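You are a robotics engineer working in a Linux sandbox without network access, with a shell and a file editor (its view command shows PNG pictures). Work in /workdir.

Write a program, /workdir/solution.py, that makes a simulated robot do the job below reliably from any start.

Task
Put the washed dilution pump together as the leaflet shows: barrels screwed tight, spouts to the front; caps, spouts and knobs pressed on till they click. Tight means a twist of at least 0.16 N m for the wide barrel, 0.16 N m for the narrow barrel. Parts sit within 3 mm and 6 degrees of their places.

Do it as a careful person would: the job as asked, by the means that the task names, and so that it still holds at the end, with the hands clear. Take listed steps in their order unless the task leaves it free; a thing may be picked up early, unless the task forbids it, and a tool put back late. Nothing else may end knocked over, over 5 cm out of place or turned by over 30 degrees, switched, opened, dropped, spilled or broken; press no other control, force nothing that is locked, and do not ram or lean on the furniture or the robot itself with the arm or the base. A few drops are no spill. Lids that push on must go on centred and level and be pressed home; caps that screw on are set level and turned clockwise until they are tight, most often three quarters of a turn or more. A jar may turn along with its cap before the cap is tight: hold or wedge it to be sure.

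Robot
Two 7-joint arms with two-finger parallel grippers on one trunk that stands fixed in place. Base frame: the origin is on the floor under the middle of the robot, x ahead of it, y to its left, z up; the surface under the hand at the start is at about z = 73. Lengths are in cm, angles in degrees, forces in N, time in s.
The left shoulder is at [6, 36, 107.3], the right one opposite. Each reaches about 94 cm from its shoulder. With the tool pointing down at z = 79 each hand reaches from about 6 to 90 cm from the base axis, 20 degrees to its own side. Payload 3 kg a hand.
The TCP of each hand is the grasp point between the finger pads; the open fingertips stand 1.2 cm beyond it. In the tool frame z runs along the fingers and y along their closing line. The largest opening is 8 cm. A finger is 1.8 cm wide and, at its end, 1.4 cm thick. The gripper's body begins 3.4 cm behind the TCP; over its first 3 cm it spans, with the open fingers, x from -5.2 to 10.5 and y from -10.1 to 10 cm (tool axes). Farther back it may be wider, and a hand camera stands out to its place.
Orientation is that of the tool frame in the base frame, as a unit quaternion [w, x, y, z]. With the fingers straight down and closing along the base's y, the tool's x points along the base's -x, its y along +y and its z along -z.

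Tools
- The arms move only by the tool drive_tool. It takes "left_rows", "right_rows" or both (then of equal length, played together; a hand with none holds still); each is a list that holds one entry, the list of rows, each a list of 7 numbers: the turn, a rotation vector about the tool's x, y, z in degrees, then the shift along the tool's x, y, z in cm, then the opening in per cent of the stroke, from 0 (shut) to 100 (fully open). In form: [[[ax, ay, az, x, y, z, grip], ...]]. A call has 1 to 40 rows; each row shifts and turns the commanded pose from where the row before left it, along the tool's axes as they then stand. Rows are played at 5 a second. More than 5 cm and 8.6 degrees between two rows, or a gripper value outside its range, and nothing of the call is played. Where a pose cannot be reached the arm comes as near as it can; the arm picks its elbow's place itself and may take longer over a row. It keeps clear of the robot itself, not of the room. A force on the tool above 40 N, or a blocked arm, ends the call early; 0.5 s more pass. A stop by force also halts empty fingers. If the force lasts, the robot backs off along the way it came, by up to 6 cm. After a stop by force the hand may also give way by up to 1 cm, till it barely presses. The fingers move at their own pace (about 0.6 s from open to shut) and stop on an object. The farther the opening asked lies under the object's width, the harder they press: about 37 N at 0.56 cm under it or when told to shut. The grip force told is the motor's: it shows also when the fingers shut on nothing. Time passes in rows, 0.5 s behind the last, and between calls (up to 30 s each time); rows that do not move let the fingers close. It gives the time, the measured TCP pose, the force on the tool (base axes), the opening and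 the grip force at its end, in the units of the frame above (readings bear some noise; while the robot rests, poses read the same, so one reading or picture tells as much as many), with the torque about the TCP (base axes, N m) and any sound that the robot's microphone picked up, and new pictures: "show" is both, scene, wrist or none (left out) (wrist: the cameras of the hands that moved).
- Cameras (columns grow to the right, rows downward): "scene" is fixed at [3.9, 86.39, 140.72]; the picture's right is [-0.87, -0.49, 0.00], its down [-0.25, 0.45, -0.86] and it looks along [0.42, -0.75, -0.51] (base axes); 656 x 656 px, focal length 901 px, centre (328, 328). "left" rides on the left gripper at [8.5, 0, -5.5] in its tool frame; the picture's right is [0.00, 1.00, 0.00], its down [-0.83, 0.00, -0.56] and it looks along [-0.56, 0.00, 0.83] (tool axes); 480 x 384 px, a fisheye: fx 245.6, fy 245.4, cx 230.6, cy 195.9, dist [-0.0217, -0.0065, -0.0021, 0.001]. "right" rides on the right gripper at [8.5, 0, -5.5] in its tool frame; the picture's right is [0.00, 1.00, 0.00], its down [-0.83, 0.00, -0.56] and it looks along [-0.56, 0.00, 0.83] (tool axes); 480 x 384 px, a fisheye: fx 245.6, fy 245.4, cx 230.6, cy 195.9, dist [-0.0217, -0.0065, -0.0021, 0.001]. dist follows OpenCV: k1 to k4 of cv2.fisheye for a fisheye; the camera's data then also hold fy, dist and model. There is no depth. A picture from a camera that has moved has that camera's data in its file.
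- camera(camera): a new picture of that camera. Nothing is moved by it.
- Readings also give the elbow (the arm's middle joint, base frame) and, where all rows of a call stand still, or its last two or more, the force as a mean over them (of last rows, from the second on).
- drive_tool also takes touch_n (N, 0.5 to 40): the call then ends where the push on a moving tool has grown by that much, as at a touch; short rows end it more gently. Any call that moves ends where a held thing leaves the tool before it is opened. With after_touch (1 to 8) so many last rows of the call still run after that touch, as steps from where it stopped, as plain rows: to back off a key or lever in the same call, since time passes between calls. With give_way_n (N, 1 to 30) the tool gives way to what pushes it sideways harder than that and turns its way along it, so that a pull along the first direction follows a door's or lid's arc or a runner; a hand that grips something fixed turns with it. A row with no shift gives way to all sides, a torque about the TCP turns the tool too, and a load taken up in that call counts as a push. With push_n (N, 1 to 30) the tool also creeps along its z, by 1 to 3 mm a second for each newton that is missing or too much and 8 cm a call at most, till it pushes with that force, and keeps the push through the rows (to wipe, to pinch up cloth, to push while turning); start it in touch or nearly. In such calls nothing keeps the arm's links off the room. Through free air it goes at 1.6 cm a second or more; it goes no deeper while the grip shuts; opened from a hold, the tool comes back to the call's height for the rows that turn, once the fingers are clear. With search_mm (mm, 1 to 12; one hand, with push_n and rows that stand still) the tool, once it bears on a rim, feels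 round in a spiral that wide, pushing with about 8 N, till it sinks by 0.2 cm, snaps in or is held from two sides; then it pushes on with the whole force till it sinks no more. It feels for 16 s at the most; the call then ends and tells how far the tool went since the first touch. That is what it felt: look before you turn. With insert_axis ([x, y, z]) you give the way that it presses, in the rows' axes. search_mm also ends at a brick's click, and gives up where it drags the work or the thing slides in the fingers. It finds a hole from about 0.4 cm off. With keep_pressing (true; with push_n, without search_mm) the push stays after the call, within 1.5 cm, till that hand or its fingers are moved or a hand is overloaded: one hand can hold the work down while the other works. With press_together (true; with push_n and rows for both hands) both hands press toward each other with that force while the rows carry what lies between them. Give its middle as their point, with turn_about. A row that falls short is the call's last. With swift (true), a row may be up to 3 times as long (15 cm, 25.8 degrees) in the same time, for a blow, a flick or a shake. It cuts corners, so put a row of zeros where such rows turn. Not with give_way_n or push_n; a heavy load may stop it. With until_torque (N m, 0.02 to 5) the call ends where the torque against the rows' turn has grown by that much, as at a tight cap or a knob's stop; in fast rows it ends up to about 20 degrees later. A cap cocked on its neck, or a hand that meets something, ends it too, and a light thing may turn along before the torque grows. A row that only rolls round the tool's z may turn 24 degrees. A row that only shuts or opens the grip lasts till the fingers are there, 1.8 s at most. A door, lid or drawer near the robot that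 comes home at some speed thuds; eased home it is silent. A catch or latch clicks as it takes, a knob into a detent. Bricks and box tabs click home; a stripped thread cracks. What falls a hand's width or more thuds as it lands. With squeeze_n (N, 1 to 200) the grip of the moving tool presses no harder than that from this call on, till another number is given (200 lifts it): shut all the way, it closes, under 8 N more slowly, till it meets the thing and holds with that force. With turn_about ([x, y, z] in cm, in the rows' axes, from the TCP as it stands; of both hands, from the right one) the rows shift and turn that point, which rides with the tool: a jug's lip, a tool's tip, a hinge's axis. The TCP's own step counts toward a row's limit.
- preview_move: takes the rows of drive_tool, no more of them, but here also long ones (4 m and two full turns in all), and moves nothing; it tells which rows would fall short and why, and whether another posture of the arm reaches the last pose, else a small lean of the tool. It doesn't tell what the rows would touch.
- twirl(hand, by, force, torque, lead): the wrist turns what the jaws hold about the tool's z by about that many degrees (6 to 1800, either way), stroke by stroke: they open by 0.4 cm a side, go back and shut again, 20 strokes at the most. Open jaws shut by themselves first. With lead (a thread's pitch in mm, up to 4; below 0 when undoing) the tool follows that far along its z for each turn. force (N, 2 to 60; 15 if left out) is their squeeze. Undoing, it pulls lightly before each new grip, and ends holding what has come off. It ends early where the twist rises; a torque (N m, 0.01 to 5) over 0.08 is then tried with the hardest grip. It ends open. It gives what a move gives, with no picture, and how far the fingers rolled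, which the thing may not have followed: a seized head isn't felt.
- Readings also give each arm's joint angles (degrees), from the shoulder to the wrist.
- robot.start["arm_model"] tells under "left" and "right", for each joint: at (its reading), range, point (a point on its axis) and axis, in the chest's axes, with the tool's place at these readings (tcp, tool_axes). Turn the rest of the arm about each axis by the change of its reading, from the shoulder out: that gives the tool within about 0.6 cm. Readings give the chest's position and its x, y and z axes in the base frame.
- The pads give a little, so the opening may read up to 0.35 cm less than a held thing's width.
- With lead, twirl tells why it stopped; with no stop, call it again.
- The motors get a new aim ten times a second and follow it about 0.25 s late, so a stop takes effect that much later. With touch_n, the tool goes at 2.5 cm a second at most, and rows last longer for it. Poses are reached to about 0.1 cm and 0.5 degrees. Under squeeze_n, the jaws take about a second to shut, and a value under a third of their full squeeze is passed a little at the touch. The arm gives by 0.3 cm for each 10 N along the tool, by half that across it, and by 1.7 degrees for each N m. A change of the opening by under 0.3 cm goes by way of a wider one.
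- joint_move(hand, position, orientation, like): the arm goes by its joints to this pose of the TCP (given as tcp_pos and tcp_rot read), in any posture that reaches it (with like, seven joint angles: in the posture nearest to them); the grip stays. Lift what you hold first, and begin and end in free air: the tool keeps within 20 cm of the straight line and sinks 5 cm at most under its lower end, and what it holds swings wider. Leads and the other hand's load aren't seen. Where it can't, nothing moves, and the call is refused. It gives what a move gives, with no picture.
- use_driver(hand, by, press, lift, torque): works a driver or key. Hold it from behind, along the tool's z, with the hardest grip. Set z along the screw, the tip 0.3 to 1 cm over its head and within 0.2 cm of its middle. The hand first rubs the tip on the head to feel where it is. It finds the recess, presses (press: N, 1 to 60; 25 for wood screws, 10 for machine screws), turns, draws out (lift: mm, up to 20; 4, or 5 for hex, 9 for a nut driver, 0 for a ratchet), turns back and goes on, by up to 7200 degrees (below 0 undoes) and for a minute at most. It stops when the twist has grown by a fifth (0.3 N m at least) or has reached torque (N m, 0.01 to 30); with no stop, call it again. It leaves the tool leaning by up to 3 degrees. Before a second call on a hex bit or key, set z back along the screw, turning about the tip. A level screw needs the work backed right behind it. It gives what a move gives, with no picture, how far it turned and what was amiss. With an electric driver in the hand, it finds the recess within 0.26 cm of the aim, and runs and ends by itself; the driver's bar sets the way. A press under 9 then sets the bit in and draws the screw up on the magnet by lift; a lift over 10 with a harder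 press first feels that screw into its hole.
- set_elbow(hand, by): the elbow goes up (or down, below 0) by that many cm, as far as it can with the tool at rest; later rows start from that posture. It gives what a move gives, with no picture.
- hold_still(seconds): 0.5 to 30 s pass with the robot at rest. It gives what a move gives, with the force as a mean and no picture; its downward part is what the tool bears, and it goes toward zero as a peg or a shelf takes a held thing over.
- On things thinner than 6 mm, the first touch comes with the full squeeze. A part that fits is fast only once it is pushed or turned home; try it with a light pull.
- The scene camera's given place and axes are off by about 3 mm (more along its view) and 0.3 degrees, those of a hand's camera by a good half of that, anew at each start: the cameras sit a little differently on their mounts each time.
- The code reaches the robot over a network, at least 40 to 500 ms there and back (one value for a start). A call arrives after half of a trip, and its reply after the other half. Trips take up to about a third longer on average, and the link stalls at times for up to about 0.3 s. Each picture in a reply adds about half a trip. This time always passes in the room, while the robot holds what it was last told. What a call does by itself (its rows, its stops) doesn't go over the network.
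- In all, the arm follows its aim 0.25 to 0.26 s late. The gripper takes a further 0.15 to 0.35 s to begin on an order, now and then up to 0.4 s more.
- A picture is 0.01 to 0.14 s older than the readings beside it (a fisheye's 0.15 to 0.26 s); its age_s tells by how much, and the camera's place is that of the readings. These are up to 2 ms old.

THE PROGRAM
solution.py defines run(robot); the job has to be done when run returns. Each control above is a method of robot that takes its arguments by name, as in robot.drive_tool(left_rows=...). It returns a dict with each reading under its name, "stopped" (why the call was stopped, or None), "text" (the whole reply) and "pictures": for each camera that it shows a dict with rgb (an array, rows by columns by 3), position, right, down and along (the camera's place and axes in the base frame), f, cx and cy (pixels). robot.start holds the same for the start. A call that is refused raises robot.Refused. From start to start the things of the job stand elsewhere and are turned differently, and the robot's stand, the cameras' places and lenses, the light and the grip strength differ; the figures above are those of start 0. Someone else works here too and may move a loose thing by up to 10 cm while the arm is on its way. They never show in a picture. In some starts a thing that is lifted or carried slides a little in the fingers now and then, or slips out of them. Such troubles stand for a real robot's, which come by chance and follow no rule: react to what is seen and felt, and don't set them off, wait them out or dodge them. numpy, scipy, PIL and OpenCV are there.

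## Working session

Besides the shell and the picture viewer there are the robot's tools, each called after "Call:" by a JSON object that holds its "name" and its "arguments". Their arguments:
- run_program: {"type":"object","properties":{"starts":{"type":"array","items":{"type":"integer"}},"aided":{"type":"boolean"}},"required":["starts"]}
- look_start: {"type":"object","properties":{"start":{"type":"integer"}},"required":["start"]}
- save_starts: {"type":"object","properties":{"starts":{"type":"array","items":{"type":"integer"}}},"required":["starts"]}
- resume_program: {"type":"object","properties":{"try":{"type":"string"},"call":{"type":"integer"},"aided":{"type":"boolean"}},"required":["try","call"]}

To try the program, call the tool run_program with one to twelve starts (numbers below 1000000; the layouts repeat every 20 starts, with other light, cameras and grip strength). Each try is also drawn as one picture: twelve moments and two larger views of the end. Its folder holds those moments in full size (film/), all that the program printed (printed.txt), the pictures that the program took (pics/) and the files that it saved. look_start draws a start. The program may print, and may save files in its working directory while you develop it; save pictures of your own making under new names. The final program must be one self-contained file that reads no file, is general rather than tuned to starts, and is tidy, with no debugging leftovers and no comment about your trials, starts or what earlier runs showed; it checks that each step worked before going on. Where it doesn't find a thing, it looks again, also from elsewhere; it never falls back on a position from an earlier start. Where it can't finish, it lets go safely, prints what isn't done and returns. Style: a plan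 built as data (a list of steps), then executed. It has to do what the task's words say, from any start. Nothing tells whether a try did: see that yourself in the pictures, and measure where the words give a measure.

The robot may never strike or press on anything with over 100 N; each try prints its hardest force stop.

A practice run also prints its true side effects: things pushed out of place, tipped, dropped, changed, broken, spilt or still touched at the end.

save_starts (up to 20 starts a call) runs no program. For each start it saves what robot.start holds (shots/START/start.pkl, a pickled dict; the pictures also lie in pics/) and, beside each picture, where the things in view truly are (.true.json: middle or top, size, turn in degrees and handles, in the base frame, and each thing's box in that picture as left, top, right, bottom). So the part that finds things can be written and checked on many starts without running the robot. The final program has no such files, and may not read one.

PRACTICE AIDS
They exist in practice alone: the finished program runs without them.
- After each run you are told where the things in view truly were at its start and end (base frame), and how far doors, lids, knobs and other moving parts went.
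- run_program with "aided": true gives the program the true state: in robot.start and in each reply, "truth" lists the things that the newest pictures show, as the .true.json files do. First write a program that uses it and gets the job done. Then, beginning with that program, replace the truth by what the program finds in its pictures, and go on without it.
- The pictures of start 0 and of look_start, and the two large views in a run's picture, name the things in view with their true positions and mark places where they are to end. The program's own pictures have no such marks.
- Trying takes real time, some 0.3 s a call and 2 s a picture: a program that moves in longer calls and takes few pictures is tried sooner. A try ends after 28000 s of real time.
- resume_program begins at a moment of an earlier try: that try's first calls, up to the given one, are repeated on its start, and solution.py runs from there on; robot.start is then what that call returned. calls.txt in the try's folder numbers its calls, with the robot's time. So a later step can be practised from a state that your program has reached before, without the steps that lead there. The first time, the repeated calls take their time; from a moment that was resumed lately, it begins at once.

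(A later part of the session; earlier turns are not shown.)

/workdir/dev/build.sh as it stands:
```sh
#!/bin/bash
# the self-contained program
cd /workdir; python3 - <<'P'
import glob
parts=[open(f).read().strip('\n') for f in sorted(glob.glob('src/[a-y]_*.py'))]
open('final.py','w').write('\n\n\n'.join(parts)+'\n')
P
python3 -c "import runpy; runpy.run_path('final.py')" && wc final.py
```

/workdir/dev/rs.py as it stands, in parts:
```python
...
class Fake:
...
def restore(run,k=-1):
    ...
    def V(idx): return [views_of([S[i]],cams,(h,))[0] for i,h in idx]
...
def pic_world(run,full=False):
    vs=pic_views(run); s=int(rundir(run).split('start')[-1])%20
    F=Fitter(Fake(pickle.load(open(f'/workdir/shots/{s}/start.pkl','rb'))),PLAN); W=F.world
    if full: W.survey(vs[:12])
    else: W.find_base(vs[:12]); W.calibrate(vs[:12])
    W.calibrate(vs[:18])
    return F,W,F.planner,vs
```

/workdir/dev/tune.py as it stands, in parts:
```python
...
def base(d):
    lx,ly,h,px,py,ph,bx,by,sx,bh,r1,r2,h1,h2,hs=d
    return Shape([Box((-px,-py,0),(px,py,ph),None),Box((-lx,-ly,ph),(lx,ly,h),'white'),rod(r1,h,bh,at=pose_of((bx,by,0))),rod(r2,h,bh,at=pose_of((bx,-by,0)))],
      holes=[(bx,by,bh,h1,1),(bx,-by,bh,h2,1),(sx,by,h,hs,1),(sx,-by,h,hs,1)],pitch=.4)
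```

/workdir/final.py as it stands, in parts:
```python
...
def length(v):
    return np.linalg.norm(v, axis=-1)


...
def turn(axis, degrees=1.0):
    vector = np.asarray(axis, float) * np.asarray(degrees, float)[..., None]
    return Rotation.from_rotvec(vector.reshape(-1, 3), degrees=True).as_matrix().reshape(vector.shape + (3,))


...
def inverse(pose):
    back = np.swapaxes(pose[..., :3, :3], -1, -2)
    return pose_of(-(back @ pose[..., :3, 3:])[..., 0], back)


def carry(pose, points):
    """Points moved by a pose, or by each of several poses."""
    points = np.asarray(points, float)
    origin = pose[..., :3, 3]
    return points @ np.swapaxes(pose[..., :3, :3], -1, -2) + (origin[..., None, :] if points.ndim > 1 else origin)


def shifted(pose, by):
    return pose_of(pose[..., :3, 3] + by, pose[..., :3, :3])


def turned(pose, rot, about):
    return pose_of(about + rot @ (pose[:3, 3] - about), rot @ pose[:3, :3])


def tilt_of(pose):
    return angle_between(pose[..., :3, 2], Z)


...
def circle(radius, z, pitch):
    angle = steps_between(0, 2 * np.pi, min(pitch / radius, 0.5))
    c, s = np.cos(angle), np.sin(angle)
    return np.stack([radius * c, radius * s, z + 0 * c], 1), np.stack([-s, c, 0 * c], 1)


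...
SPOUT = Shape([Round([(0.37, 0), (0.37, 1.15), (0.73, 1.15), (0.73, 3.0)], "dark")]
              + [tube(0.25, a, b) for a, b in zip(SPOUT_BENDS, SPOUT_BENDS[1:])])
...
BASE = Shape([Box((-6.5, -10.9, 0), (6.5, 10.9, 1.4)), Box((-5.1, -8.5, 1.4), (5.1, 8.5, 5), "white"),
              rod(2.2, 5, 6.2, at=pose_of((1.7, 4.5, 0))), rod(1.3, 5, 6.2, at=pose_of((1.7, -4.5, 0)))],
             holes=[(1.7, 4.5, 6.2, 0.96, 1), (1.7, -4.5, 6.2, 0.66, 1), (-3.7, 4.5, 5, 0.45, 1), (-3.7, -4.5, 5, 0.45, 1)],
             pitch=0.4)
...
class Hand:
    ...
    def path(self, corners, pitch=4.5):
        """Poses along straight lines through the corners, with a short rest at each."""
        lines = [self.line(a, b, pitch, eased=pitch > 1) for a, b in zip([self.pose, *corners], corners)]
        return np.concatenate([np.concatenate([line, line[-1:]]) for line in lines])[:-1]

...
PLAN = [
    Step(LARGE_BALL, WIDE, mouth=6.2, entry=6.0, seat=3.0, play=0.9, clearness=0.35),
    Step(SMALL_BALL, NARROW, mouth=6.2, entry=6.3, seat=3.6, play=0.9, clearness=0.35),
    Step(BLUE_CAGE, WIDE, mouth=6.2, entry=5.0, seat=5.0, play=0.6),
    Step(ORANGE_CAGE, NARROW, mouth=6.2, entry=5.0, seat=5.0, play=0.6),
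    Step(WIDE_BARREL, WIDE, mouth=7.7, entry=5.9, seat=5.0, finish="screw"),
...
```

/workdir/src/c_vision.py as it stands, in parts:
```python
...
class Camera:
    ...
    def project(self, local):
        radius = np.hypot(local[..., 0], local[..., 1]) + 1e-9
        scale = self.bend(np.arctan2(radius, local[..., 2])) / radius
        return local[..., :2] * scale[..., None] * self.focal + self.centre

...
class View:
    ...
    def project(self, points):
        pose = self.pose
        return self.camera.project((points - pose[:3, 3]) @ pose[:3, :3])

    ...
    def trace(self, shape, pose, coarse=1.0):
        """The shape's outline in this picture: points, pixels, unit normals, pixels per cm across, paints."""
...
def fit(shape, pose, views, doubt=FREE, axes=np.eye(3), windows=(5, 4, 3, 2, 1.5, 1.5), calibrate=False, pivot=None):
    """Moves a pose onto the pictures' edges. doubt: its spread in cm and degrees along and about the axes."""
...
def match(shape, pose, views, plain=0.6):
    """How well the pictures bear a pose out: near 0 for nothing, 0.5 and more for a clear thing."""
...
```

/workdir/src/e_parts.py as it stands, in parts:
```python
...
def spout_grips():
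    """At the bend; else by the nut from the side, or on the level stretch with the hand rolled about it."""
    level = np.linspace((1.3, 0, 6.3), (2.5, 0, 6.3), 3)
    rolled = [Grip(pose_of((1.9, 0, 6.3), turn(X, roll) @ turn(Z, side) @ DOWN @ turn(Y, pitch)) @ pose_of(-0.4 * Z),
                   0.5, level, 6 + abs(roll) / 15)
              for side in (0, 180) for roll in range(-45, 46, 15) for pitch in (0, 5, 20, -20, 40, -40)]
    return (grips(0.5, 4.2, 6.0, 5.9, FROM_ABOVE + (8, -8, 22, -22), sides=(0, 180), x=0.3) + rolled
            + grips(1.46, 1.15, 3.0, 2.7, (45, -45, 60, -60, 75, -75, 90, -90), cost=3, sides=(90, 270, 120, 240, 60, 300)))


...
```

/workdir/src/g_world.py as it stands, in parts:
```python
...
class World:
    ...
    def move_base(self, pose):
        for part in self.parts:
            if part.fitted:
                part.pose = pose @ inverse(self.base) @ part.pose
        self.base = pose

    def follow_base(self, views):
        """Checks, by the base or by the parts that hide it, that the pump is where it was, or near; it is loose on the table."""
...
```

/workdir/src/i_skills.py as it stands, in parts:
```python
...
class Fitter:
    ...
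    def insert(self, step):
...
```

```bash
cd /workdir; cat > t.py <<'E'
import sys; sys.path.insert(0,"/workdir/dev")
from rs import *
F,W,P,vs=pic_world('035_start405'); by={v.n:v for v in vs}; ims=[]
def show(v,poses):
    im=cv2.resize(np.ascontiguousarray(v.pixels[...,::-1]),None,fx=3,fy=3,interpolation=cv2.INTER_CUBIC); im=np.uint8(255*(im/255)**.6)
    for Q,c in poses:
        for p in v.trace(SPOUT,Q)[1]: cv2.circle(im,(int(3*p[0]+1),int(3*p[1]+1)),1,c,-1)
    c=np.int32(3*v.project(carry(poses[0][0],SPOUT.middle))); x=np.clip(c[0]-200,0,1040); y=np.clip(c[1]-330,0,1152-660); return im[y:y+660,x:x+400]
step=PLAN[10]
for n in (261,274,283):
    v=by[n]; Q=shifted(W.base@step.entered,(1.15+2.8)*Z); I=inverse(v.tool)@Q; print(n,np.round(inverse(I)[:3,3],2),180-tilt_of(v.tool),np.round(v.tool[2,:3],2))
    ims.append(show(v,[(Q,(0,255,0))]))
    for a in range(-20,21,5):
        R=turned(Q,turn(Q[:3,0],a),carry(Q,np.array([1.9,0,6.3]))); R2=fit(SPOUT,R,[v],(.1,.1,.1,3,3,3),windows=(3,2,1.5),pivot=v.tool[:3,3]); print(' ',a,round(match(SPOUT,R,[v]),2),round(match(SPOUT,R2,[v]),2),np.round((R2-Q)[:3,3],1),end=';')
    print()
cv2.imwrite('v/a.png',np.hstack(ims))
E
dev/py t.py; grep -n "^def fit" -A32 src/c_vision.py | cut -d- -f2-
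```

```text
261 [2.11 0.19 6.66] 24.839115279125338 [-0.33  0.26 -0.91]
  -20 0.1 0.1 [0.  2.2 0.4];  -15 0.16 0.18 [0.  1.7 0.2];  -10 0.18 0.23 [-0.   1.1  0.1];  -5 0.29 0.36 [-0.   0.5  0. ];  0 0.45 0.63 [-0.   0.1 -0. ];  5 0.13 0.15 [-0.  -0.5 -0. ];  10 0.25 0.28 [ 0.  -1.1  0.1];  15 0.31 0.32 [ 0.  -1.6  0.2];  20 0.24 0.25 [ 0.  -2.2  0.3];
274 [2.09 0.19 6.72] 24.833851739723514 [-0.33  0.26 -0.91]
  -20 0.2 0.2 [0.  2.2 0.4];  -15 0.16 0.27 [0.  1.6 0.2];  -10 0.2 0.27 [0.  1.2 0.1];  -5 0.16 0.19 [0.  0.6 0. ];  0 0.06 0.23 [ 0.   0.2 -0. ];  5 0.14 0.15 [ 0.  -0.6  0. ];  10 0.15 0.17 [ 0.  -1.1  0.1];  15 0.25 0.24 [ 0.  -1.6  0.2];  20 0.14 0.15 [ 0.  -2.1  0.4];
283 [2.08 0.18 6.72] 25.11835385604573 [-0.34  0.26 -0.91]
  -20 0.14 0.15 [-0.   2.2  0.4];  -15 0.19 0.24 [0.  1.6 0.2];  -10 0.22 0.25 [-0.   1.2  0.1];  -5 0.26 0.26 [-0.   0.6  0. ];  0 0.08 0.19 [-0.   0.1  0. ];  5 0.18 0.18 [-0.  -0.6  0. ];  10 0.17 0.18 [ 0.  -1.1  0.1];  15 0.26 0.26 [ 0.  -1.6  0.2];  20 0.16 0.18 [-0.  -2.1  0.3];
184:def fit(shape, pose, views, doubt=FREE, axes=np.eye(3), windows=(5, 4, 3, 2, 1.5, 1.5), calibrate=False, pivot=None):
    """Moves a pose onto the pictures' edges. doubt: its spread in cm and degrees along and about the axes."""
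    cameras = list({id(v.camera): v.camera for v in views}.values()) if calibrate else []
    stiffness = 1 / np.concatenate([doubt] + [MOUNT_DOUBT] * len(cameras)) ** 2
    moved = np.concatenate([np.zeros(6)] + [c.mount for c in cameras])
    for window in windows:
        middle = carry(pose, shape.middle) if pivot is None else pivot
        normal, pull = np.diag(stiffness), -stiffness * moved
        for view in views:
            traced = view.trace(shape, pose)
            points, pixels, normals, slope, paints = (a[view.sees(traced[0], traced[1])] for a in traced)
            if len(points) < 5:
                continue
            offset, weight = view.nearest_edges(pixels, normals, paints, window)
            weight *= 0.5 / (1 + (offset / (0.45 * window)) ** 2) ** 2
            rows = np.zeros((len(points), len(moved)))
            rows[:, :6] = np.hstack([slope @ axes, np.radians(np.cross(points - middle, slope) @ axes)])
            if calibrate:
                k, own = 6 + 6 * cameras.index(view.camera), view.pose[:3, :3]
                rows[:, k:k + 6] = -np.hstack([slope @ own, np.radians(np.cross(points - view.eye, slope) @ own)])
            normal, pull = normal + rows.T @ (rows * weight[:, None]), pull + rows.T @ (weight * offset)
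        step = np.linalg.solve(normal, pull)
        moved += step
        pose = shifted(turned(pose, turn(axes @ step[3:6], 1), middle), axes @ step[:3])
        for k, camera in enumerate(cameras):
            camera.correct(moved[6 + 6 * k:12 + 6 * k])
    return pose


def match(shape, pose, views, plain=0.6):
    """How well the pictures bear a pose out: near 0 for nothing, 0.5 and more for a clear thing."""
    total = count = 0.0
    for view in views:
```

View /workdir/v/a.png

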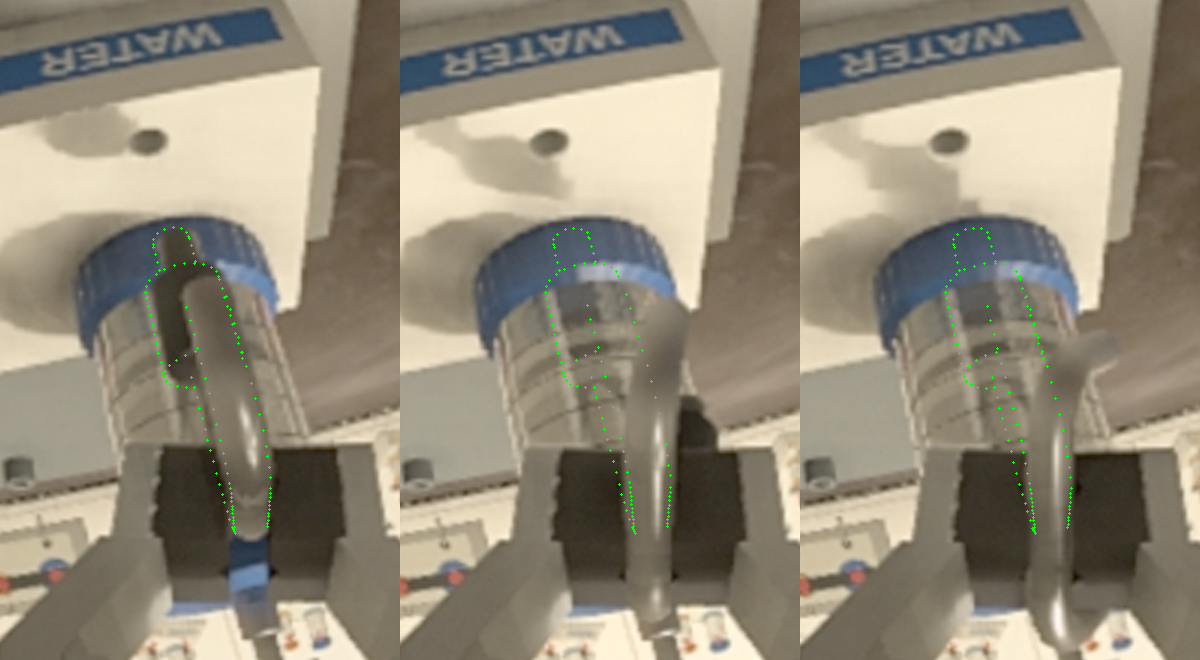

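```bash
cd /workdir; sed -i 's|0.5, level, 6 + abs(roll) / 15)|0.5, level, 9 + abs(roll) / 15)|' src/e_parts.py; cat > t.py <<'E'
import sys; sys.path.insert(0,"/workdir/dev")
from rs import *
cv2.setNumThreads(1)
for run in sys.argv[1:]:
    try: F,W,P,S,V,states,records=restore(run,-1)
    except Exception as x: print(run,repr(x)[:60]); continue
    n=0; bad=[]
    for r in records:
        if r[0]=='base':
            W.move_base(r[2]); v=V(r[1]); W.follow_base(v); n+=1
            d=length(carry(W.base,BASE.corners)-carry(r[3],BASE.corners)).max()
            if d>.05: bad.append((r[1],round(float(d),2),round(float(match(BASE,r[3],v)),2),round(float(match(BASE,W.base,v)),2)))
    print(run,n,bad,flush=True)
E
dev/py t.py 034_start58 028_start244 028_start248 028_start250 028_start251 023_start232 > o1.txt 2>&1 & dev/py t.py 034_start78 028_start254 028_start255 028_start257 028_start259 023_start236 > o2.txt 2>&1; wait; cat o1.txt o2.txt
```

```text
034_start58 34 []
028_start244 FileNotFoundError(2, 'No such file or directory')
028_start248 FileNotFoundError(2, 'No such file or directory')
028_start250 FileNotFoundError(2, 'No such file or directory')
028_start251 FileNotFoundError(2, 'No such file or directory')
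023_start232 FileNotFoundError(2, 'No such file or directory')
034_start78 26 []
028_start254 FileNotFoundError(2, 'No such file or directory')
028_start255 FileNotFoundError(2, 'No such file or directory')
028_start257 FileNotFoundError(2, 'No such file or directory')
028_start259 FileNotFoundError(2, 'No such file or directory')
023_start236 FileNotFoundError(2, 'No such file or directory')
```

```bash
cd /workdir; cat > t.py <<'E'
import sys; sys.path.insert(0,"/workdir/dev")
from rs import *
cv2.setNumThreads(1)
for run in sys.argv[1:]:
    F,W,P,vs=pic_world(run); B=W.base; n=0; bad=[]
    vs=vs[18:]
    while vs:
        v=vs.pop(0)
        if length((v.tool[:3,3]-B[:3,3])[:2])<12:
            W.move_base(B); W.follow_base([v]); n+=1
            d=length(carry(W.base,BASE.corners)-carry(B,BASE.corners)).max()
            if d>.05: bad.append((v.n,round(float(d),2),round(float(match(BASE,B,[v])),2),round(float(match(BASE,W.base,[v])),2)))
    print(run,n,bad,flush=True)
E
dev/py t.py 035_start411 035_start414 035_start405 > o1.txt 2>&1 & dev/py t.py 035_start401 035_start403 035_start407 > o2.txt 2>&1; wait; cat o1.txt o2.txt; dev/build.sh; cp final.py solution.py; cp final.py /tmp/final_036.py; diff /tmp/final_035.py final.py | grep '^>' | cut -c1-150; df -h /workdir | tail -1
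```

```text
035_start411 33 []
035_start414 32 []
035_start405 36 []
035_start401 32 []
035_start403 42 []
035_start407 41 []
  2627  16457 138572 final.py
>                    0.5, level, 9 + abs(roll) / 15)
>     trail: list = field(default_factory=list)       # places over which it was carried before it fell
>         def fitted(guess):
>             pose = fit(BASE, guess, views, (0.5, 0.5, 0.01, 0.01, 0.01, 3), windows=(7, 5, 3, 2, 1.5))
>             return match(BASE, pose, views), pose
> 
>         score, pose = fitted(self.base)
>         across = np.linspace(-1.5, 1.5, 16)
>         for _, guess in scan(BASE, self.base @ pose_of(rot=turn(Z, np.arange(-6, 6.1, 1.5))), grid(across, across, [0]), views)[:2]:
>             clearer, farther = fitted(guess)
>             if clearer > max(0.4, score + 0.08):
>                 score, pose = clearer, farther
>     def is_mirage(self, kind, spot):
>         return any(other is kind and length(spot - at) < 2 for other, at in self.mirages[-7:])
> 
>         return (length(spot - self.base[:3, 3]) < 62 and self.vacant(spot, depth) and not self.is_mirage(kind, spot)
>                 and (self.leaflet is None or not self.under_leaflet(spot)[2]))
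>             if part and score > least and self.plausible(kind, pose) and not self.is_mirage(kind, carry(pose, kind.shape.middle)):
> ATTEMPTS = 18
>             way_back = (hold.tool[:3, 3] - hold.part.middle) * (1, 1, 0)
>             hold.part.trail = list(hold.part.middle + np.outer(np.arange(12, length(way_back) + 2, 14), unit(way_back)))
>             if self.world.open_steps(part.kind, part.last_seen, 3):
>                 self.world.follow_base(views)
>         part.dropped, part.trail = False, []
>         """Picks the next likeliest place of a lost part: on its trail, from the last look over the table, or from a new one."""
>         if part.trail:
>             part.last_seen = part.trail.pop(0)
>             return
>             self.world.follow_base([self.hover(upright[0])])
>             barrel = self.world.base @ step.entered
>             self.grasp(upright[0], barrel @ inverse(hold.part.pose) @ upright[0].tool)
/dev/vda        252G  3.5G   78G   5% /
```

Call:
{"name": "run_program", "arguments": {"starts": [518,509,512,516,517,502,506,510]}}

```text
start 518: the program ran to its end; ended at 2021 s after 651 calls; force stops 0; side effects: none; picture: runs/036_start518/film.png
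truly, at the start (base frame, cm): large valve ball middle [67.5, -5.9, 73.9], turned -137.0 degrees; blue valve cage middle [85.1, -4.7, 75.1], turned 95.0 degrees; wide plunger middle [86.0, -35.7, 78.0], turned 23.0 degrees; small valve ball middle [58.4, -6.3, 73.6], turned -105.0 degrees; orange valve cage middle [62.5, -1.4, 74.3], turned -177.0 degrees; narrow plunger middle [67.0, 23.8, 78.5], turned 0.0 degrees; handle bar middle [62.5, 29.8, 75.2], turned 0.0 degrees; wide barrel middle [74.8, -10.8, 78.0], turned 43.0 degrees; blue barrel cap middle [74.2, -29.1, 74.4], turned 103.0 degrees; spout middle [75.0, -21.3, 77.2], turned 0.0 degrees; red knob middle [73.4, 1.6, 73.9], turned 36.0 degrees; narrow barrel middle [59.2, 25.0, 78.0], turned 102.0 degrees; orange barrel cap middle [55.7, 1.0, 73.6], turned 180.0 degrees; spout middle [57.5, 15.2, 77.2], turned 0.0 degrees; red knob middle [73.9, 5.0, 74.2], turned 136.0 degrees; pump leaflet middle [40.7, 14.3, 86.3], turned 86.0 degrees
truly, at the end (base frame, cm): blue valve cage middle [77.1, 10.4, 79.3], turned 147.0 degrees; wide plunger middle [77.0, 10.5, 85.4], turned 119.0 degrees; narrow plunger middle [76.8, 19.5, 85.4], turned -40.0 degrees; handle bar middle [76.9, 15.0, 88.6], turned -89.0 degrees; wide barrel middle [77.0, 10.4, 82.3], turned 35.0 degrees; blue barrel cap middle [77.0, 10.4, 86.4], turned 4.0 degrees; spout middle [84.2, 19.6, 80.1], turned 91.0 degrees; red knob middle [76.8, 19.5, 90.0], turned 91.0 degrees; narrow barrel middle [76.8, 19.4, 82.3], turned -41.0 degrees; orange barrel cap middle [76.8, 19.4, 86.4], turned -27.0 degrees; spout middle [84.3, 10.6, 80.1], turned 91.0 degrees; red knob middle [77.0, 10.5, 90.0], turned -132.0 degrees; flip lid of the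 solution bottle middle [60.6, 43.8, 89.3], turned to -0.0 degrees (shut 0.0, open 150.0); pump leaflet middle [40.7, 14.3, 86.3], turned 86.0 degrees; teal cap middle [60.6, 43.9, 88.3], turned -20.0 degrees; lid middle [37.0, -28.0, 78.9], turned 90.0 degrees
truly, parts that move: flip lid of the solution bottle turns from 0 (shut) to 150 (open) degrees: -0 at the start, -0 to -0 on the way, -0 at the end; green spray button slides from 0 (shut) to 5 (open) mm: -0 at the start, -0 to -0 on the way, -0 at the end; white spray button slides from 0 (shut) to 5 (open) mm: -0 at the start, -0 to -0 on the way, -0 at the end; blue spray button slides from 0 (shut) to 5 (open) mm: -0 at the start, -0 to -0 on the way, -0 at the end; dip tube of the green head turns from -32 (shut) to 32 (open) degrees: -0.1 at the start, -0.1 to -0.1 on the way, -0.1 at the end; purple spray button slides from 0 (shut) to 5 (open) mm: -0 at the start, -0 to -0 on the way, -0 at the end
  there is no room to take the knob
large ball: in place
small ball: in place
  the blue cage has been moved
blue cage: in place
orange cage: in place
  the wide barrel can't be gripped from above
wide barrel: in place
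narrow barrel: in place
wide plunger: in place
narrow plunger: in place
blue cap: in place
orange cap: in place
  the spout can't be put there as it is held
spout: in place
spout: in place
handle bar: in place
knob: in place
knob: in place
the pump is put together

start 509: the program ran to its end; ended at 1091 s after 348 calls; force stops 0; side effects: none; picture: runs/036_start509/film.png
truly, at the start (base frame, cm): large valve ball middle [52.1, 9.3, 74.7], turned 67.0 degrees; blue valve cage middle [54.6, 28.9, 75.1], turned 64.0 degrees; wide plunger middle [63.7, 35.4, 78.5], turned 1.0 degrees; small valve ball middle [63.7, -17.3, 74.4], turned 116.0 degrees; orange valve cage middle [66.2, 2.8, 75.1], turned -34.0 degrees; narrow plunger middle [67.5, -17.9, 78.5], turned 179.0 degrees; handle bar middle [71.9, -24.0, 75.2], turned 179.0 degrees; wide barrel middle [60.7, 13.8, 78.0], turned -73.0 degrees; blue barrel cap middle [79.0, 11.6, 73.6], turned 125.0 degrees; spout middle [60.0, 26.3, 77.2], turned 180.0 degrees; red knob middle [63.8, 30.5, 74.7], turned 177.0 degrees; narrow barrel middle [76.0, -18.0, 78.0], turned 179.0 degrees; orange barrel cap middle [71.9, -10.9, 74.4], turned 3.0 degrees; spout middle [77.2, -9.5, 77.2], turned 179.0 degrees; red knob middle [39.7, 0.3, 73.9], turned -47.0 degrees; white spray button middle [51.2, -35.5, 83.9], slid to -0.0 (shut 0.0, open 0.5)
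truly, at the end (base frame, cm): blue valve cage middle [54.6, -2.6, 79.3], turned -124.0 degrees; wide plunger middle [54.6, -2.5, 85.4], turned 159.0 degrees; orange valve cage middle [54.6, -11.5, 79.3], turned 117.0 degrees; narrow plunger middle [54.6, -11.5, 85.4], turned 116.0 degrees; handle bar middle [54.6, -7.0, 88.6], turned 90.0 degrees; wide barrel middle [54.6, -2.5, 82.3], turned -69.0 degrees; blue barrel cap middle [54.6, -2.5, 86.4], turned -77.0 degrees; spout middle [47.3, -11.5, 80.1], turned -89.0 degrees; red knob middle [54.6, -11.5, 90.0], turned 112.0 degrees; narrow barrel middle [54.6, -11.5, 82.3], turned 77.0 degrees; orange barrel cap middle [54.6, -11.5, 86.4], turned 118.0 degrees; spout middle [47.3, -2.5, 80.1], turned -90.0 degrees; red knob middle [54.6, -2.5, 90.0], turned 33.0 degrees; white spray button middle [51.2, -35.5, 83.9], slid to -0.0 (shut 0.0, open 0.5); white spray head middle [51.2, -35.5, 80.7], turned 70.0 degrees; pink spray button middle [58.2, -38.2, 83.7], slid to -0.0 (shut 0.0, open 0.5)
truly, parts that move: white spray button slides from 0 (shut) to 5 (open) mm: -0 at the start, -0 to -0 on the way, -0 at the end; blue spray button slides from 0 (shut) to 5 (open) mm: -0 at the start, -0 to -0 on the way, -0 at the end; flip lid of the solution bottle turns from 0 (shut) to 150 (open) degrees: -0 at the start, -0 to -0 on the way, -0 at the end; green spray button slides from 0 (shut) to 5 (open) mm: -0 at the start, -0 to -0 on the way, -0 at the end; purple spray button slides from 0 (shut) to 5 (open) mm: -0 at the start, -0 to -0 on the way, -0 at the end; pink spray button slides from 0 (shut) to 5 (open) mm: -0 at the start, -0 to -0 on the way, -0 at the end
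large ball: in place
small ball: in place
blue cage: in place
orange cage: in place
wide barrel: in place
  the narrow barrel slipped from the fingers
narrow barrel: in place
wide plunger: in place
narrow plunger: in place
blue cap: in place
orange cap: in place
spout: in place
  the spout has been moved
spout: in place
handle bar: in place
knob: in place
knob: in place
the pump is put together

start 512: the program ran to its end; ended at 1346 s after 425 calls; force stops 0; side effects: none; picture: runs/036_start512/film.png
truly, at the start (base frame, cm): large valve ball middle [37.6, 23.3, 73.9], turned 150.0 degrees; blue valve cage middle [52.0, 27.0, 75.1], turned -117.0 degrees; wide plunger middle [33.8, 39.4, 77.7], turned -139.0 degrees; small valve ball middle [71.8, -18.6, 74.4], turned -131.0 degrees; orange valve cage middle [55.9, -28.3, 74.3], turned 33.0 degrees; narrow plunger middle [67.1, -17.5, 78.5], turned 177.0 degrees; handle bar middle [71.2, -23.8, 75.2], turned 177.0 degrees; wide barrel middle [63.6, 10.5, 78.0], turned 173.0 degrees; blue barrel cap middle [76.6, 16.8, 73.6], turned 179.0 degrees; spout middle [60.7, 25.2, 77.2], turned -177.0 degrees; red knob middle [31.2, 13.9, 73.9], turned 35.0 degrees; narrow barrel middle [76.8, -16.4, 78.0], turned 121.0 degrees; orange barrel cap middle [75.6, 2.3, 74.4], turned 101.0 degrees; spout middle [77.1, -9.5, 77.2], turned 177.0 degrees; red knob middle [76.4, -30.8, 73.9], turned 65.0 degrees; white spray button middle [51.2, -35.5, 83.9], slid to -0.0 (shut 0.0, open 0.5)
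truly, at the end (base frame, cm): wide plunger middle [54.6, -2.5, 85.4], turned -131.0 degrees; narrow plunger middle [54.6, -11.5, 85.4], turned -79.0 degrees; handle bar middle [54.6, -7.0, 88.6], turned 90.0 degrees; wide barrel middle [54.6, -2.5, 82.3], turned 83.0 degrees; blue barrel cap middle [54.6, -2.5, 86.4], turned -129.0 degrees; spout middle [47.3, -2.5, 80.1], turned -89.0 degrees; red knob middle [54.6, -2.5, 90.0], turned -10.0 degrees; narrow barrel middle [54.6, -11.5, 82.3], turned 153.0 degrees; orange barrel cap middle [54.6, -11.5, 86.4], turned 174.0 degrees; spout middle [47.3, -11.5, 80.1], turned -90.0 degrees; red knob middle [54.6, -11.5, 90.0], turned -132.0 degrees; white spray button middle [51.2, -35.5, 83.9], slid to -0.0 (shut 0.0, open 0.5); white spray head middle [51.2, -35.5, 80.7], turned 70.0 degrees; pink spray button middle [58.2, -38.2, 83.7], slid to -0.0 (shut 0.0, open 0.5); pink spray head middle [58.2, -38.2, 80.5], turned -140.0 degrees; purple spray button middle [63.9, -37.3, 83.7], slid to -0.0 (shut 0.0, open 0.5)
truly, parts that move: white spray button slides from 0 (shut) to 5 (open) mm: -0 at the start, -0 to -0 on the way, -0 at the end; blue spray button slides from 0 (shut) to 5 (open) mm: -0 at the start, -0 to -0 on the way, -0 at the end; flip lid of the solution bottle turns from 0 (shut) to 150 (open) degrees: -0 at the start, -0 to -0 on the way, -0 at the end; green spray button slides from 0 (shut) to 5 (open) mm: -0 at the start, -0 to -0 on the way, -0 at the end; dip tube of the white head turns from -32 (shut) to 32 (open) degrees: -0.1 at the start, -0.1 to -0.1 on the way, -0.1 at the end; purple spray button slides from 0 (shut) to 5 (open) mm: -0 at the start, -0 to -0 on the way, -0 at the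 end; pink spray button slides from 0 (shut) to 5 (open) mm: -0 at the start, -0 to -0 on the way, -0 at the end
large ball: in place
small ball: in place
  the blue cage slipped from the fingers
blue cage: in place
orange cage: in place
wide barrel: in place
narrow barrel: in place
wide plunger: in place
  the narrow plunger would not go in
narrow plunger: in place
blue cap: in place
orange cap: in place
spout: in place
spout: in place
handle bar: in place
knob: in place
knob: in place
the pump is put together

start 516: the program ran to its end; ended at 1145 s after 366 calls; force stops 0; side effects: none; picture: runs/036_start516/film.png
truly, at the start (base frame, cm): large valve ball middle [50.9, 33.3, 73.9], turned 103.0 degrees; blue valve cage middle [40.8, 33.4, 74.3], turned -93.0 degrees; wide plunger middle [63.8, 28.1, 78.5], turned -52.0 degrees; small valve ball middle [80.3, 9.1, 73.6], turned 165.0 degrees; orange valve cage middle [83.3, -10.3, 75.1], turned -23.0 degrees; narrow plunger middle [78.0, -18.8, 78.5], turned -180.0 degrees; handle bar middle [82.5, -24.8, 75.2], turned -180.0 degrees; wide barrel middle [69.0, 17.7, 78.0], turned 180.0 degrees; blue barrel cap middle [63.0, 11.0, 74.4], turned -92.0 degrees; spout middle [70.0, 26.3, 77.2], turned -180.0 degrees; red knob middle [79.5, 15.0, 73.9], turned -69.0 degrees; narrow barrel middle [84.5, -19.7, 78.0], turned 44.0 degrees; orange barrel cap middle [76.8, 3.4, 74.1], turned -23.0 degrees; spout middle [87.5, -10.2, 77.2], turned -180.0 degrees; red knob middle [89.7, -19.6, 74.7], turned 17.0 degrees; pump base middle [63.0, -7.0, 76.1], turned -90.0 degrees
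truly, at the end (base frame, cm): blue valve cage middle [64.6, -2.4, 79.3], turned 113.0 degrees; wide plunger middle [64.6, -2.5, 85.4], turned -43.0 degrees; narrow plunger middle [64.6, -11.4, 85.4], turned -100.0 degrees; handle bar middle [64.5, -7.0, 88.6], turned 90.0 degrees; wide barrel middle [64.6, -2.5, 82.3], turned -143.0 degrees; blue barrel cap middle [64.6, -2.5, 86.4], turned 141.0 degrees; spout middle [57.3, -11.5, 80.1], turned -89.0 degrees; red knob middle [64.6, -2.5, 90.0], turned -156.0 degrees; narrow barrel middle [64.6, -11.5, 82.3], turned 18.0 degrees; orange barrel cap middle [64.6, -11.5, 86.4], turned 143.0 degrees; spout middle [57.2, -2.5, 80.1], turned -90.0 degrees; red knob middle [64.6, -11.5, 90.0], turned 86.0 degrees; white spray button middle [61.3, -35.5, 83.9], slid to -0.0 (shut 0.0, open 0.5); white spray head middle [61.3, -35.5, 80.7], turned 70.0 degrees; pink spray button middle [68.2, -38.1, 83.7], slid to -0.0 (shut 0.0, open 0.5); blue spray button middle [62.0, 45.0, 83.7], slid to -0.0 (shut 0.0, open 0.5)
truly, parts that move: white spray button slides from 0 (shut) to 5 (open) mm: -0 at the start, -0 to -0 on the way, -0 at the end; blue spray button slides from 0 (shut) to 5 (open) mm: -0 at the start, -0 to -0 on the way, -0 at the end; green spray button slides from 0 (shut) to 5 (open) mm: -0 at the start, -0 to -0 on the way, -0 at the end; flip lid of the solution bottle turns from 0 (shut) to 150 (open) degrees: -0 at the start, -0 to -0 on the way, -0 at the end; purple spray button slides from 0 (shut) to 5 (open) mm: -0 at the start, -0 to -0 on the way, -0 at the end; pink spray button slides from 0 (shut) to 5 (open) mm: -0 at the start, -0 to -0 on the way, -0 at the end
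large ball: in place
small ball: in place
blue cage: in place
orange cage: in place
wide barrel: in place
narrow barrel: in place
wide plunger: in place
narrow plunger: in place
blue cap: in place
orange cap: in place
spout: in place
spout: in place
handle bar: in place
knob: in place
knob: in place
the pump is put together

start 517: the program ran to its end; ended at 1283 s after 407 calls; force stops 0; side effects: none; picture: runs/036_start517/film.png
truly, at the start (base frame, cm): large valve ball middle [57.4, 7.5, 73.9], turned 6.0 degrees; blue valve cage middle [43.4, 28.4, 74.3], turned -134.0 degrees; wide plunger middle [58.0, 13.8, 78.5], turned 145.0 degrees; small valve ball middle [70.7, -26.0, 73.6], turned -112.0 degrees; orange valve cage middle [90.5, 9.9, 74.3], turned 99.0 degrees; narrow plunger middle [79.1, -19.5, 78.5], turned 178.0 degrees; handle bar middle [83.4, -25.6, 75.2], turned 178.0 degrees; wide barrel middle [70.0, 14.5, 78.0], turned -32.0 degrees; blue barrel cap middle [45.2, 21.9, 73.6], turned 89.0 degrees; spout middle [70.0, 26.3, 77.2], turned 180.0 degrees; red knob middle [70.0, 41.3, 73.9], turned -49.0 degrees; narrow barrel middle [87.6, -19.7, 78.0], turned 178.0 degrees; orange barrel cap middle [75.5, 0.2, 74.3], turned -44.0 degrees; spout middle [88.8, -11.1, 77.2], turned 178.0 degrees; red knob middle [82.8, 5.9, 73.9], turned -97.0 degrees; white spray button middle [61.2, -35.5, 83.9], slid to -0.0 (shut 0.0, open 0.5)
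truly, at the end (base frame, cm): wide plunger middle [64.6, -2.5, 85.4], turned -67.0 degrees; narrow plunger middle [64.6, -11.5, 85.4], turned -155.0 degrees; handle bar middle [64.6, -7.0, 88.6], turned -89.0 degrees; wide barrel middle [64.6, -2.6, 82.3], turned -133.0 degrees; blue barrel cap middle [64.6, -2.6, 86.4], turned 72.0 degrees; spout middle [57.3, -2.6, 80.1], turned -90.0 degrees; red knob middle [64.6, -11.5, 90.0], turned -65.0 degrees; narrow barrel middle [64.6, -11.6, 82.3], turned 4.0 degrees; orange barrel cap middle [64.6, -11.5, 86.4], turned -3.0 degrees; spout middle [57.2, -11.5, 80.1], turned -90.0 degrees; red knob middle [64.5, -2.5, 90.0], turned 63.0 degrees; white spray button middle [61.2, -35.5, 83.9], slid to -0.0 (shut 0.0, open 0.5); white spray head middle [61.2, -35.5, 80.7], turned 70.0 degrees; pink spray button middle [68.2, -38.2, 83.7], slid to -0.0 (shut 0.0, open 0.5); blue spray button middle [62.0, 45.0, 83.7], slid to -0.0 (shut 0.0, open 0.5); pink spray head middle [68.2, -38.2, 80.5], turned -140.0 degrees
truly, parts that move: white spray button slides from 0 (shut) to 5 (open) mm: -0 at the start, -0 to -0 on the way, -0 at the end; blue spray button slides from 0 (shut) to 5 (open) mm: -0 at the start, -0 to -0 on the way, -0 at the end; green spray button slides from 0 (shut) to 5 (open) mm: -0 at the start, -0 to -0 on the way, -0 at the end; flip lid of the solution bottle turns from 0 (shut) to 150 (open) degrees: -0 at the start, -0 to -0 on the way, -0 at the end; purple spray button slides from 0 (shut) to 5 (open) mm: -0 at the start, -0 to -0 on the way, -0 at the end; dip tube of the green head turns from -32 (shut) to 32 (open) degrees: -0.1 at the start, -0.1 to -0.1 on the way, -0.1 at the end;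 pink spray button slides from 0 (shut) to 5 (open) mm: -0 at the start, -0 to -0 on the way, -0 at the end
large ball: in place
small ball: in place
  the blue cage has been moved
blue cage: in place
orange cage: in place
wide barrel: in place
narrow barrel: in place
wide plunger: in place
narrow plunger: in place
blue cap: in place
orange cap: in place
spout: in place
spout: in place
handle bar: in place
knob: in place
knob: in place
the pump is put together

start 502: the program ran to its end; ended at 1039 s after 342 calls; force stops 0; side effects: none; picture: runs/036_start502/film.png
truly, at the start (base frame, cm): large valve ball middle [62.6, 17.2, 74.7], turned 125.0 degrees; blue valve cage middle [75.7, 13.8, 74.3], turned -31.0 degrees; wide plunger middle [48.7, 21.8, 78.0], turned -20.0 degrees; small valve ball middle [67.5, 9.5, 73.6], turned -168.0 degrees; orange valve cage middle [73.4, 22.7, 74.3], turned 80.0 degrees; narrow plunger middle [73.0, -13.8, 78.5], turned 180.0 degrees; handle bar middle [77.5, -19.8, 75.2], turned 180.0 degrees; wide barrel middle [64.0, 22.7, 78.0], turned 180.0 degrees; blue barrel cap middle [45.4, 40.7, 73.6], turned -37.0 degrees; spout middle [65.0, 31.3, 77.2], turned 180.0 degrees; red knob middle [46.6, 28.6, 73.9], turned 36.0 degrees; narrow barrel middle [81.5, -13.8, 78.0], turned 180.0 degrees; orange barrel cap middle [59.6, -23.6, 73.6], turned 134.0 degrees; spout middle [82.5, -5.2, 77.2], turned 180.0 degrees; red knob middle [74.5, -9.0, 74.7], turned -9.0 degrees; purple spray button middle [68.9, -32.3, 83.7], slid to -0.0 (shut 0.0, open 0.5)
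truly, at the end (base frame, cm): blue valve cage middle [59.6, 2.5, 79.3], turned -157.0 degrees; wide plunger middle [59.6, 2.4, 85.4], turned 79.0 degrees; narrow plunger middle [59.6, -6.5, 85.4], turned -44.0 degrees; handle bar middle [59.6, -2.0, 88.6], turned 90.0 degrees; wide barrel middle [59.6, 2.5, 82.3], turned -79.0 degrees; blue barrel cap middle [59.6, 2.5, 86.4], turned 2.0 degrees; spout middle [52.2, -6.6, 80.1], turned -88.0 degrees; red knob middle [59.6, -6.6, 90.0], turned -130.0 degrees; narrow barrel middle [59.6, -6.5, 82.3], turned 51.0 degrees; orange barrel cap middle [59.6, -6.5, 86.4], turned -154.0 degrees; spout middle [52.2, 2.5, 80.1], turned -91.0 degrees; red knob middle [59.6, 2.5, 90.0], turned 179.0 degrees; white spray button middle [56.2, -30.5, 83.9], slid to -0.0 (shut 0.0, open 0.5); white spray head middle [56.2, -30.5, 80.7], turned 70.0 degrees; pink spray button middle [63.2, -33.2, 83.7], slid to -0.0 (shut 0.0, open 0.5); pink spray head middle [63.2, -33.2, 80.5], turned -140.0 degrees
truly, parts that move: purple spray button slides from 0 (shut) to 5 (open) mm: -0 at the start, -0 to -0 on the way, -0 at the end; flip lid of the solution bottle turns from 0 (shut) to 150 (open) degrees: -0 at the start, -0 to -0 on the way, -0 at the end; blue spray button slides from 0 (shut) to 5 (open) mm: -0 at the start, -0 to -0 on the way, -0 at the end; white spray button slides from 0 (shut) to 5 (open) mm: -0 at the start, -0 to -0 on the way, -0 at the end; pink spray button slides from 0 (shut) to 5 (open) mm: -0 at the start, -0 to -0 on the way, -0 at the end; green spray button slides from 0 (shut) to 5 (open) mm: -0 at the start, -0 to -0 on the way, -0 at the end; dip tube of the white head turns from -32 (shut)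 to 32 (open) degrees: -0.1 at the start, -0.1 to -0.1 on the way, -0.1 at the end
large ball: in place
small ball: in place
blue cage: in place
orange cage: in place
wide barrel: in place
narrow barrel: in place
wide plunger: in place
narrow plunger: in place
blue cap: in place
orange cap: in place
spout: in place
spout: in place
handle bar: in place
  the knob has been moved
knob: in place
knob: in place
the pump is put together

start 506: the program ran to its end; ended at 906 s after 311 calls; force stops 0; side effects: none; picture: runs/036_start506/film.png
truly, at the start (base frame, cm): large valve ball middle [55.0, 18.9, 74.7], turned -160.0 degrees; blue valve cage middle [46.2, 22.1, 75.1], turned 160.0 degrees; wide plunger middle [59.7, 27.2, 78.5], turned 139.0 degrees; small valve ball middle [78.6, 6.5, 73.6], turned 50.0 degrees; orange valve cage middle [74.4, -23.3, 75.1], turned -15.0 degrees; narrow plunger middle [68.5, -27.6, 78.5], turned 178.0 degrees; handle bar middle [72.9, -33.7, 75.2], turned 178.0 degrees; wide barrel middle [59.7, 1.4, 78.0], turned -168.0 degrees; blue barrel cap middle [45.8, -0.1, 74.2], turned -68.0 degrees; spout middle [59.3, 16.8, 77.2], turned -178.0 degrees; red knob middle [67.2, 1.5, 73.9], turned -28.0 degrees; narrow barrel middle [77.0, -27.8, 78.0], turned 178.0 degrees; orange barrel cap middle [80.1, 0.3, 73.6], turned 46.0 degrees; spout middle [78.3, -19.2, 77.2], turned 178.0 degrees; red knob middle [73.0, -1.0, 73.9], turned -138.0 degrees; blue spray button middle [52.0, 35.0, 83.7], slid to -0.0 (shut 0.0, open 0.5)
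truly, at the end (base frame, cm): blue valve cage middle [54.6, -12.5, 79.3], turned -105.0 degrees; wide plunger middle [54.6, -12.6, 85.4], turned -94.0 degrees; orange valve cage middle [54.6, -21.5, 79.3], turned -166.0 degrees; narrow plunger middle [54.6, -21.6, 85.4], turned -56.0 degrees; handle bar middle [54.6, -17.1, 88.6], turned -90.0 degrees; wide barrel middle [54.6, -12.5, 82.3], turned 123.0 degrees; blue barrel cap middle [54.6, -12.5, 86.4], turned -124.0 degrees; spout middle [47.2, -21.6, 80.1], turned -88.0 degrees; red knob middle [54.6, -12.6, 90.0], turned 65.0 degrees; narrow barrel middle [54.6, -21.5, 82.3], turned 138.0 degrees; orange barrel cap middle [54.6, -21.5, 86.4], turned -108.0 degrees; spout middle [47.2, -12.6, 80.1], turned -88.0 degrees; red knob middle [54.6, -21.6, 90.0], turned 148.0 degrees; blue spray button middle [52.0, 35.0, 83.7], slid to -0.0 (shut 0.0, open 0.5); blue spray head middle [52.0, 35.0, 80.5], turned 0.0 degrees; green spray button middle [63.0, 37.0, 83.9], slid to -0.0 (shut 0.0, open 0.5)
truly, parts that move: blue spray button slides from 0 (shut) to 5 (open) mm: -0 at the start, -0 to -0 on the way, -0 at the end; white spray button slides from 0 (shut) to 5 (open) mm: -0 at the start, -0 to -0 on the way, -0 at the end; flip lid of the solution bottle turns from 0 (shut) to 150 (open) degrees: -0 at the start, -0 to -0 on the way, -0 at the end; green spray button slides from 0 (shut) to 5 (open) mm: -0 at the start, -0 to -0 on the way, -0 at the end; purple spray button slides from 0 (shut) to 5 (open) mm: -0 at the start, -0 to -0 on the way, -0 at the end
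large ball: in place
small ball: in place
blue cage: in place
orange cage: in place
wide barrel: in place
narrow barrel: in place
wide plunger: in place
narrow plunger: in place
blue cap: in place
orange cap: in place
spout: in place
spout: in place
handle bar: in place
knob: in place
knob: in place
the pump is put together

start 510: the program ran to its end; ended at 1051 s after 351 calls; force stops 0; side effects: none; picture: runs/036_start510/film.png
truly, at the start (base frame, cm): large valve ball middle [37.2, 23.0, 73.9], turned -135.0 degrees; blue valve cage middle [71.9, 16.4, 74.3], turned -162.0 degrees; wide plunger middle [44.1, 17.5, 78.1], turned 18.0 degrees; small valve ball middle [60.9, -30.9, 73.6], turned -42.0 degrees; orange valve cage middle [74.0, 9.6, 74.3], turned 142.0 degrees; narrow plunger middle [68.0, -18.8, 78.5], turned 180.0 degrees; handle bar middle [72.5, -24.8, 75.2], turned 180.0 degrees; wide barrel middle [57.3, 14.0, 78.0], turned -79.0 degrees; blue barrel cap middle [45.5, 35.8, 74.3], turned -126.0 degrees; spout middle [60.0, 26.3, 77.2], turned 180.0 degrees; red knob middle [51.4, 40.1, 74.0], turned -172.0 degrees; narrow barrel middle [76.5, -18.8, 78.0], turned 180.0 degrees; orange barrel cap middle [81.0, -1.1, 74.4], turned 103.0 degrees; spout middle [77.5, -10.2, 77.2], turned 180.0 degrees; red knob middle [71.1, -13.1, 74.7], turned 160.0 degrees; blue spray button middle [52.0, 45.0, 83.7], slid to -0.0 (shut 0.0, open 0.5)
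truly, at the end (base frame, cm): blue valve cage middle [54.6, -2.5, 79.3], turned -26.0 degrees; wide plunger middle [54.6, -2.5, 85.4], turned -147.0 degrees; orange valve cage middle [54.6, -11.6, 79.3], turned -23.0 degrees; narrow plunger middle [54.6, -11.5, 85.4], turned -103.0 degrees; handle bar middle [54.6, -7.0, 88.6], turned 90.0 degrees; wide barrel middle [54.6, -2.5, 82.3], turned 0.0 degrees; blue barrel cap middle [54.6, -2.5, 86.4], turned -131.0 degrees; spout middle [47.2, -11.6, 80.1], turned -89.0 degrees; red knob middle [54.6, -11.5, 90.0], turned -137.0 degrees; narrow barrel middle [54.6, -11.5, 82.3], turned -144.0 degrees; orange barrel cap middle [54.6, -11.5, 86.4], turned -111.0 degrees; spout middle [47.2, -2.5, 80.1], turned -90.0 degrees; red knob middle [54.6, -2.5, 90.0], turned -42.0 degrees; white spray button middle [51.2, -35.5, 83.9], slid to -0.0 (shut 0.0, open 0.5); white spray head middle [51.2, -35.5, 80.7], turned 70.0 degrees; pink spray button middle [58.2, -38.2, 83.7], slid to -0.0 (shut 0.0, open 0.5)
truly, parts that move: blue spray button slides from 0 (shut) to 5 (open) mm: -0 at the start, -0 to -0 on the way, -0 at the end; white spray button slides from 0 (shut) to 5 (open) mm: -0 at the start, -0 to -0 on the way, -0 at the end; flip lid of the solution bottle turns from 0 (shut) to 150 (open) degrees: -0 at the start, -0 to -0 on the way, -0 at the end; green spray button slides from 0 (shut) to 5 (open) mm: -0 at the start, -0 to -0 on the way, -0 at the end; dip tube of the purple head turns from -32 (shut) to 32 (open) degrees: -0.1 at the start, -0.1 to -0.1 on the way, -0.1 at the end; purple spray button slides from 0 (shut) to 5 (open) mm: -0 at the start, -0 to -0 on the way, -0 at the end; pink spray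 button slides from 0 (shut) to 5 (open) mm: -0 at the start, -0 to -0 on the way, -0 at the end
large ball: in place
small ball: in place
blue cage: in place
orange cage: in place
wide barrel: in place
narrow barrel: in place
wide plunger: in place
narrow plunger: in place
blue cap: in place
orange cap: in place
spout: in place
spout: in place
handle bar: in place
knob: in place
knob: in place
the pump is put together
```

```bash
cd /workdir; cmp solution.py /tmp/final_036.py && echo same; wc -l solution.py; ls runs | tail -12
```

```text
same
2627 solution.py
035_start411
035_start414
035_start415
035_start418
036_start502
036_start506
036_start509
036_start510
036_start512
036_start516
036_start517
036_start518
```

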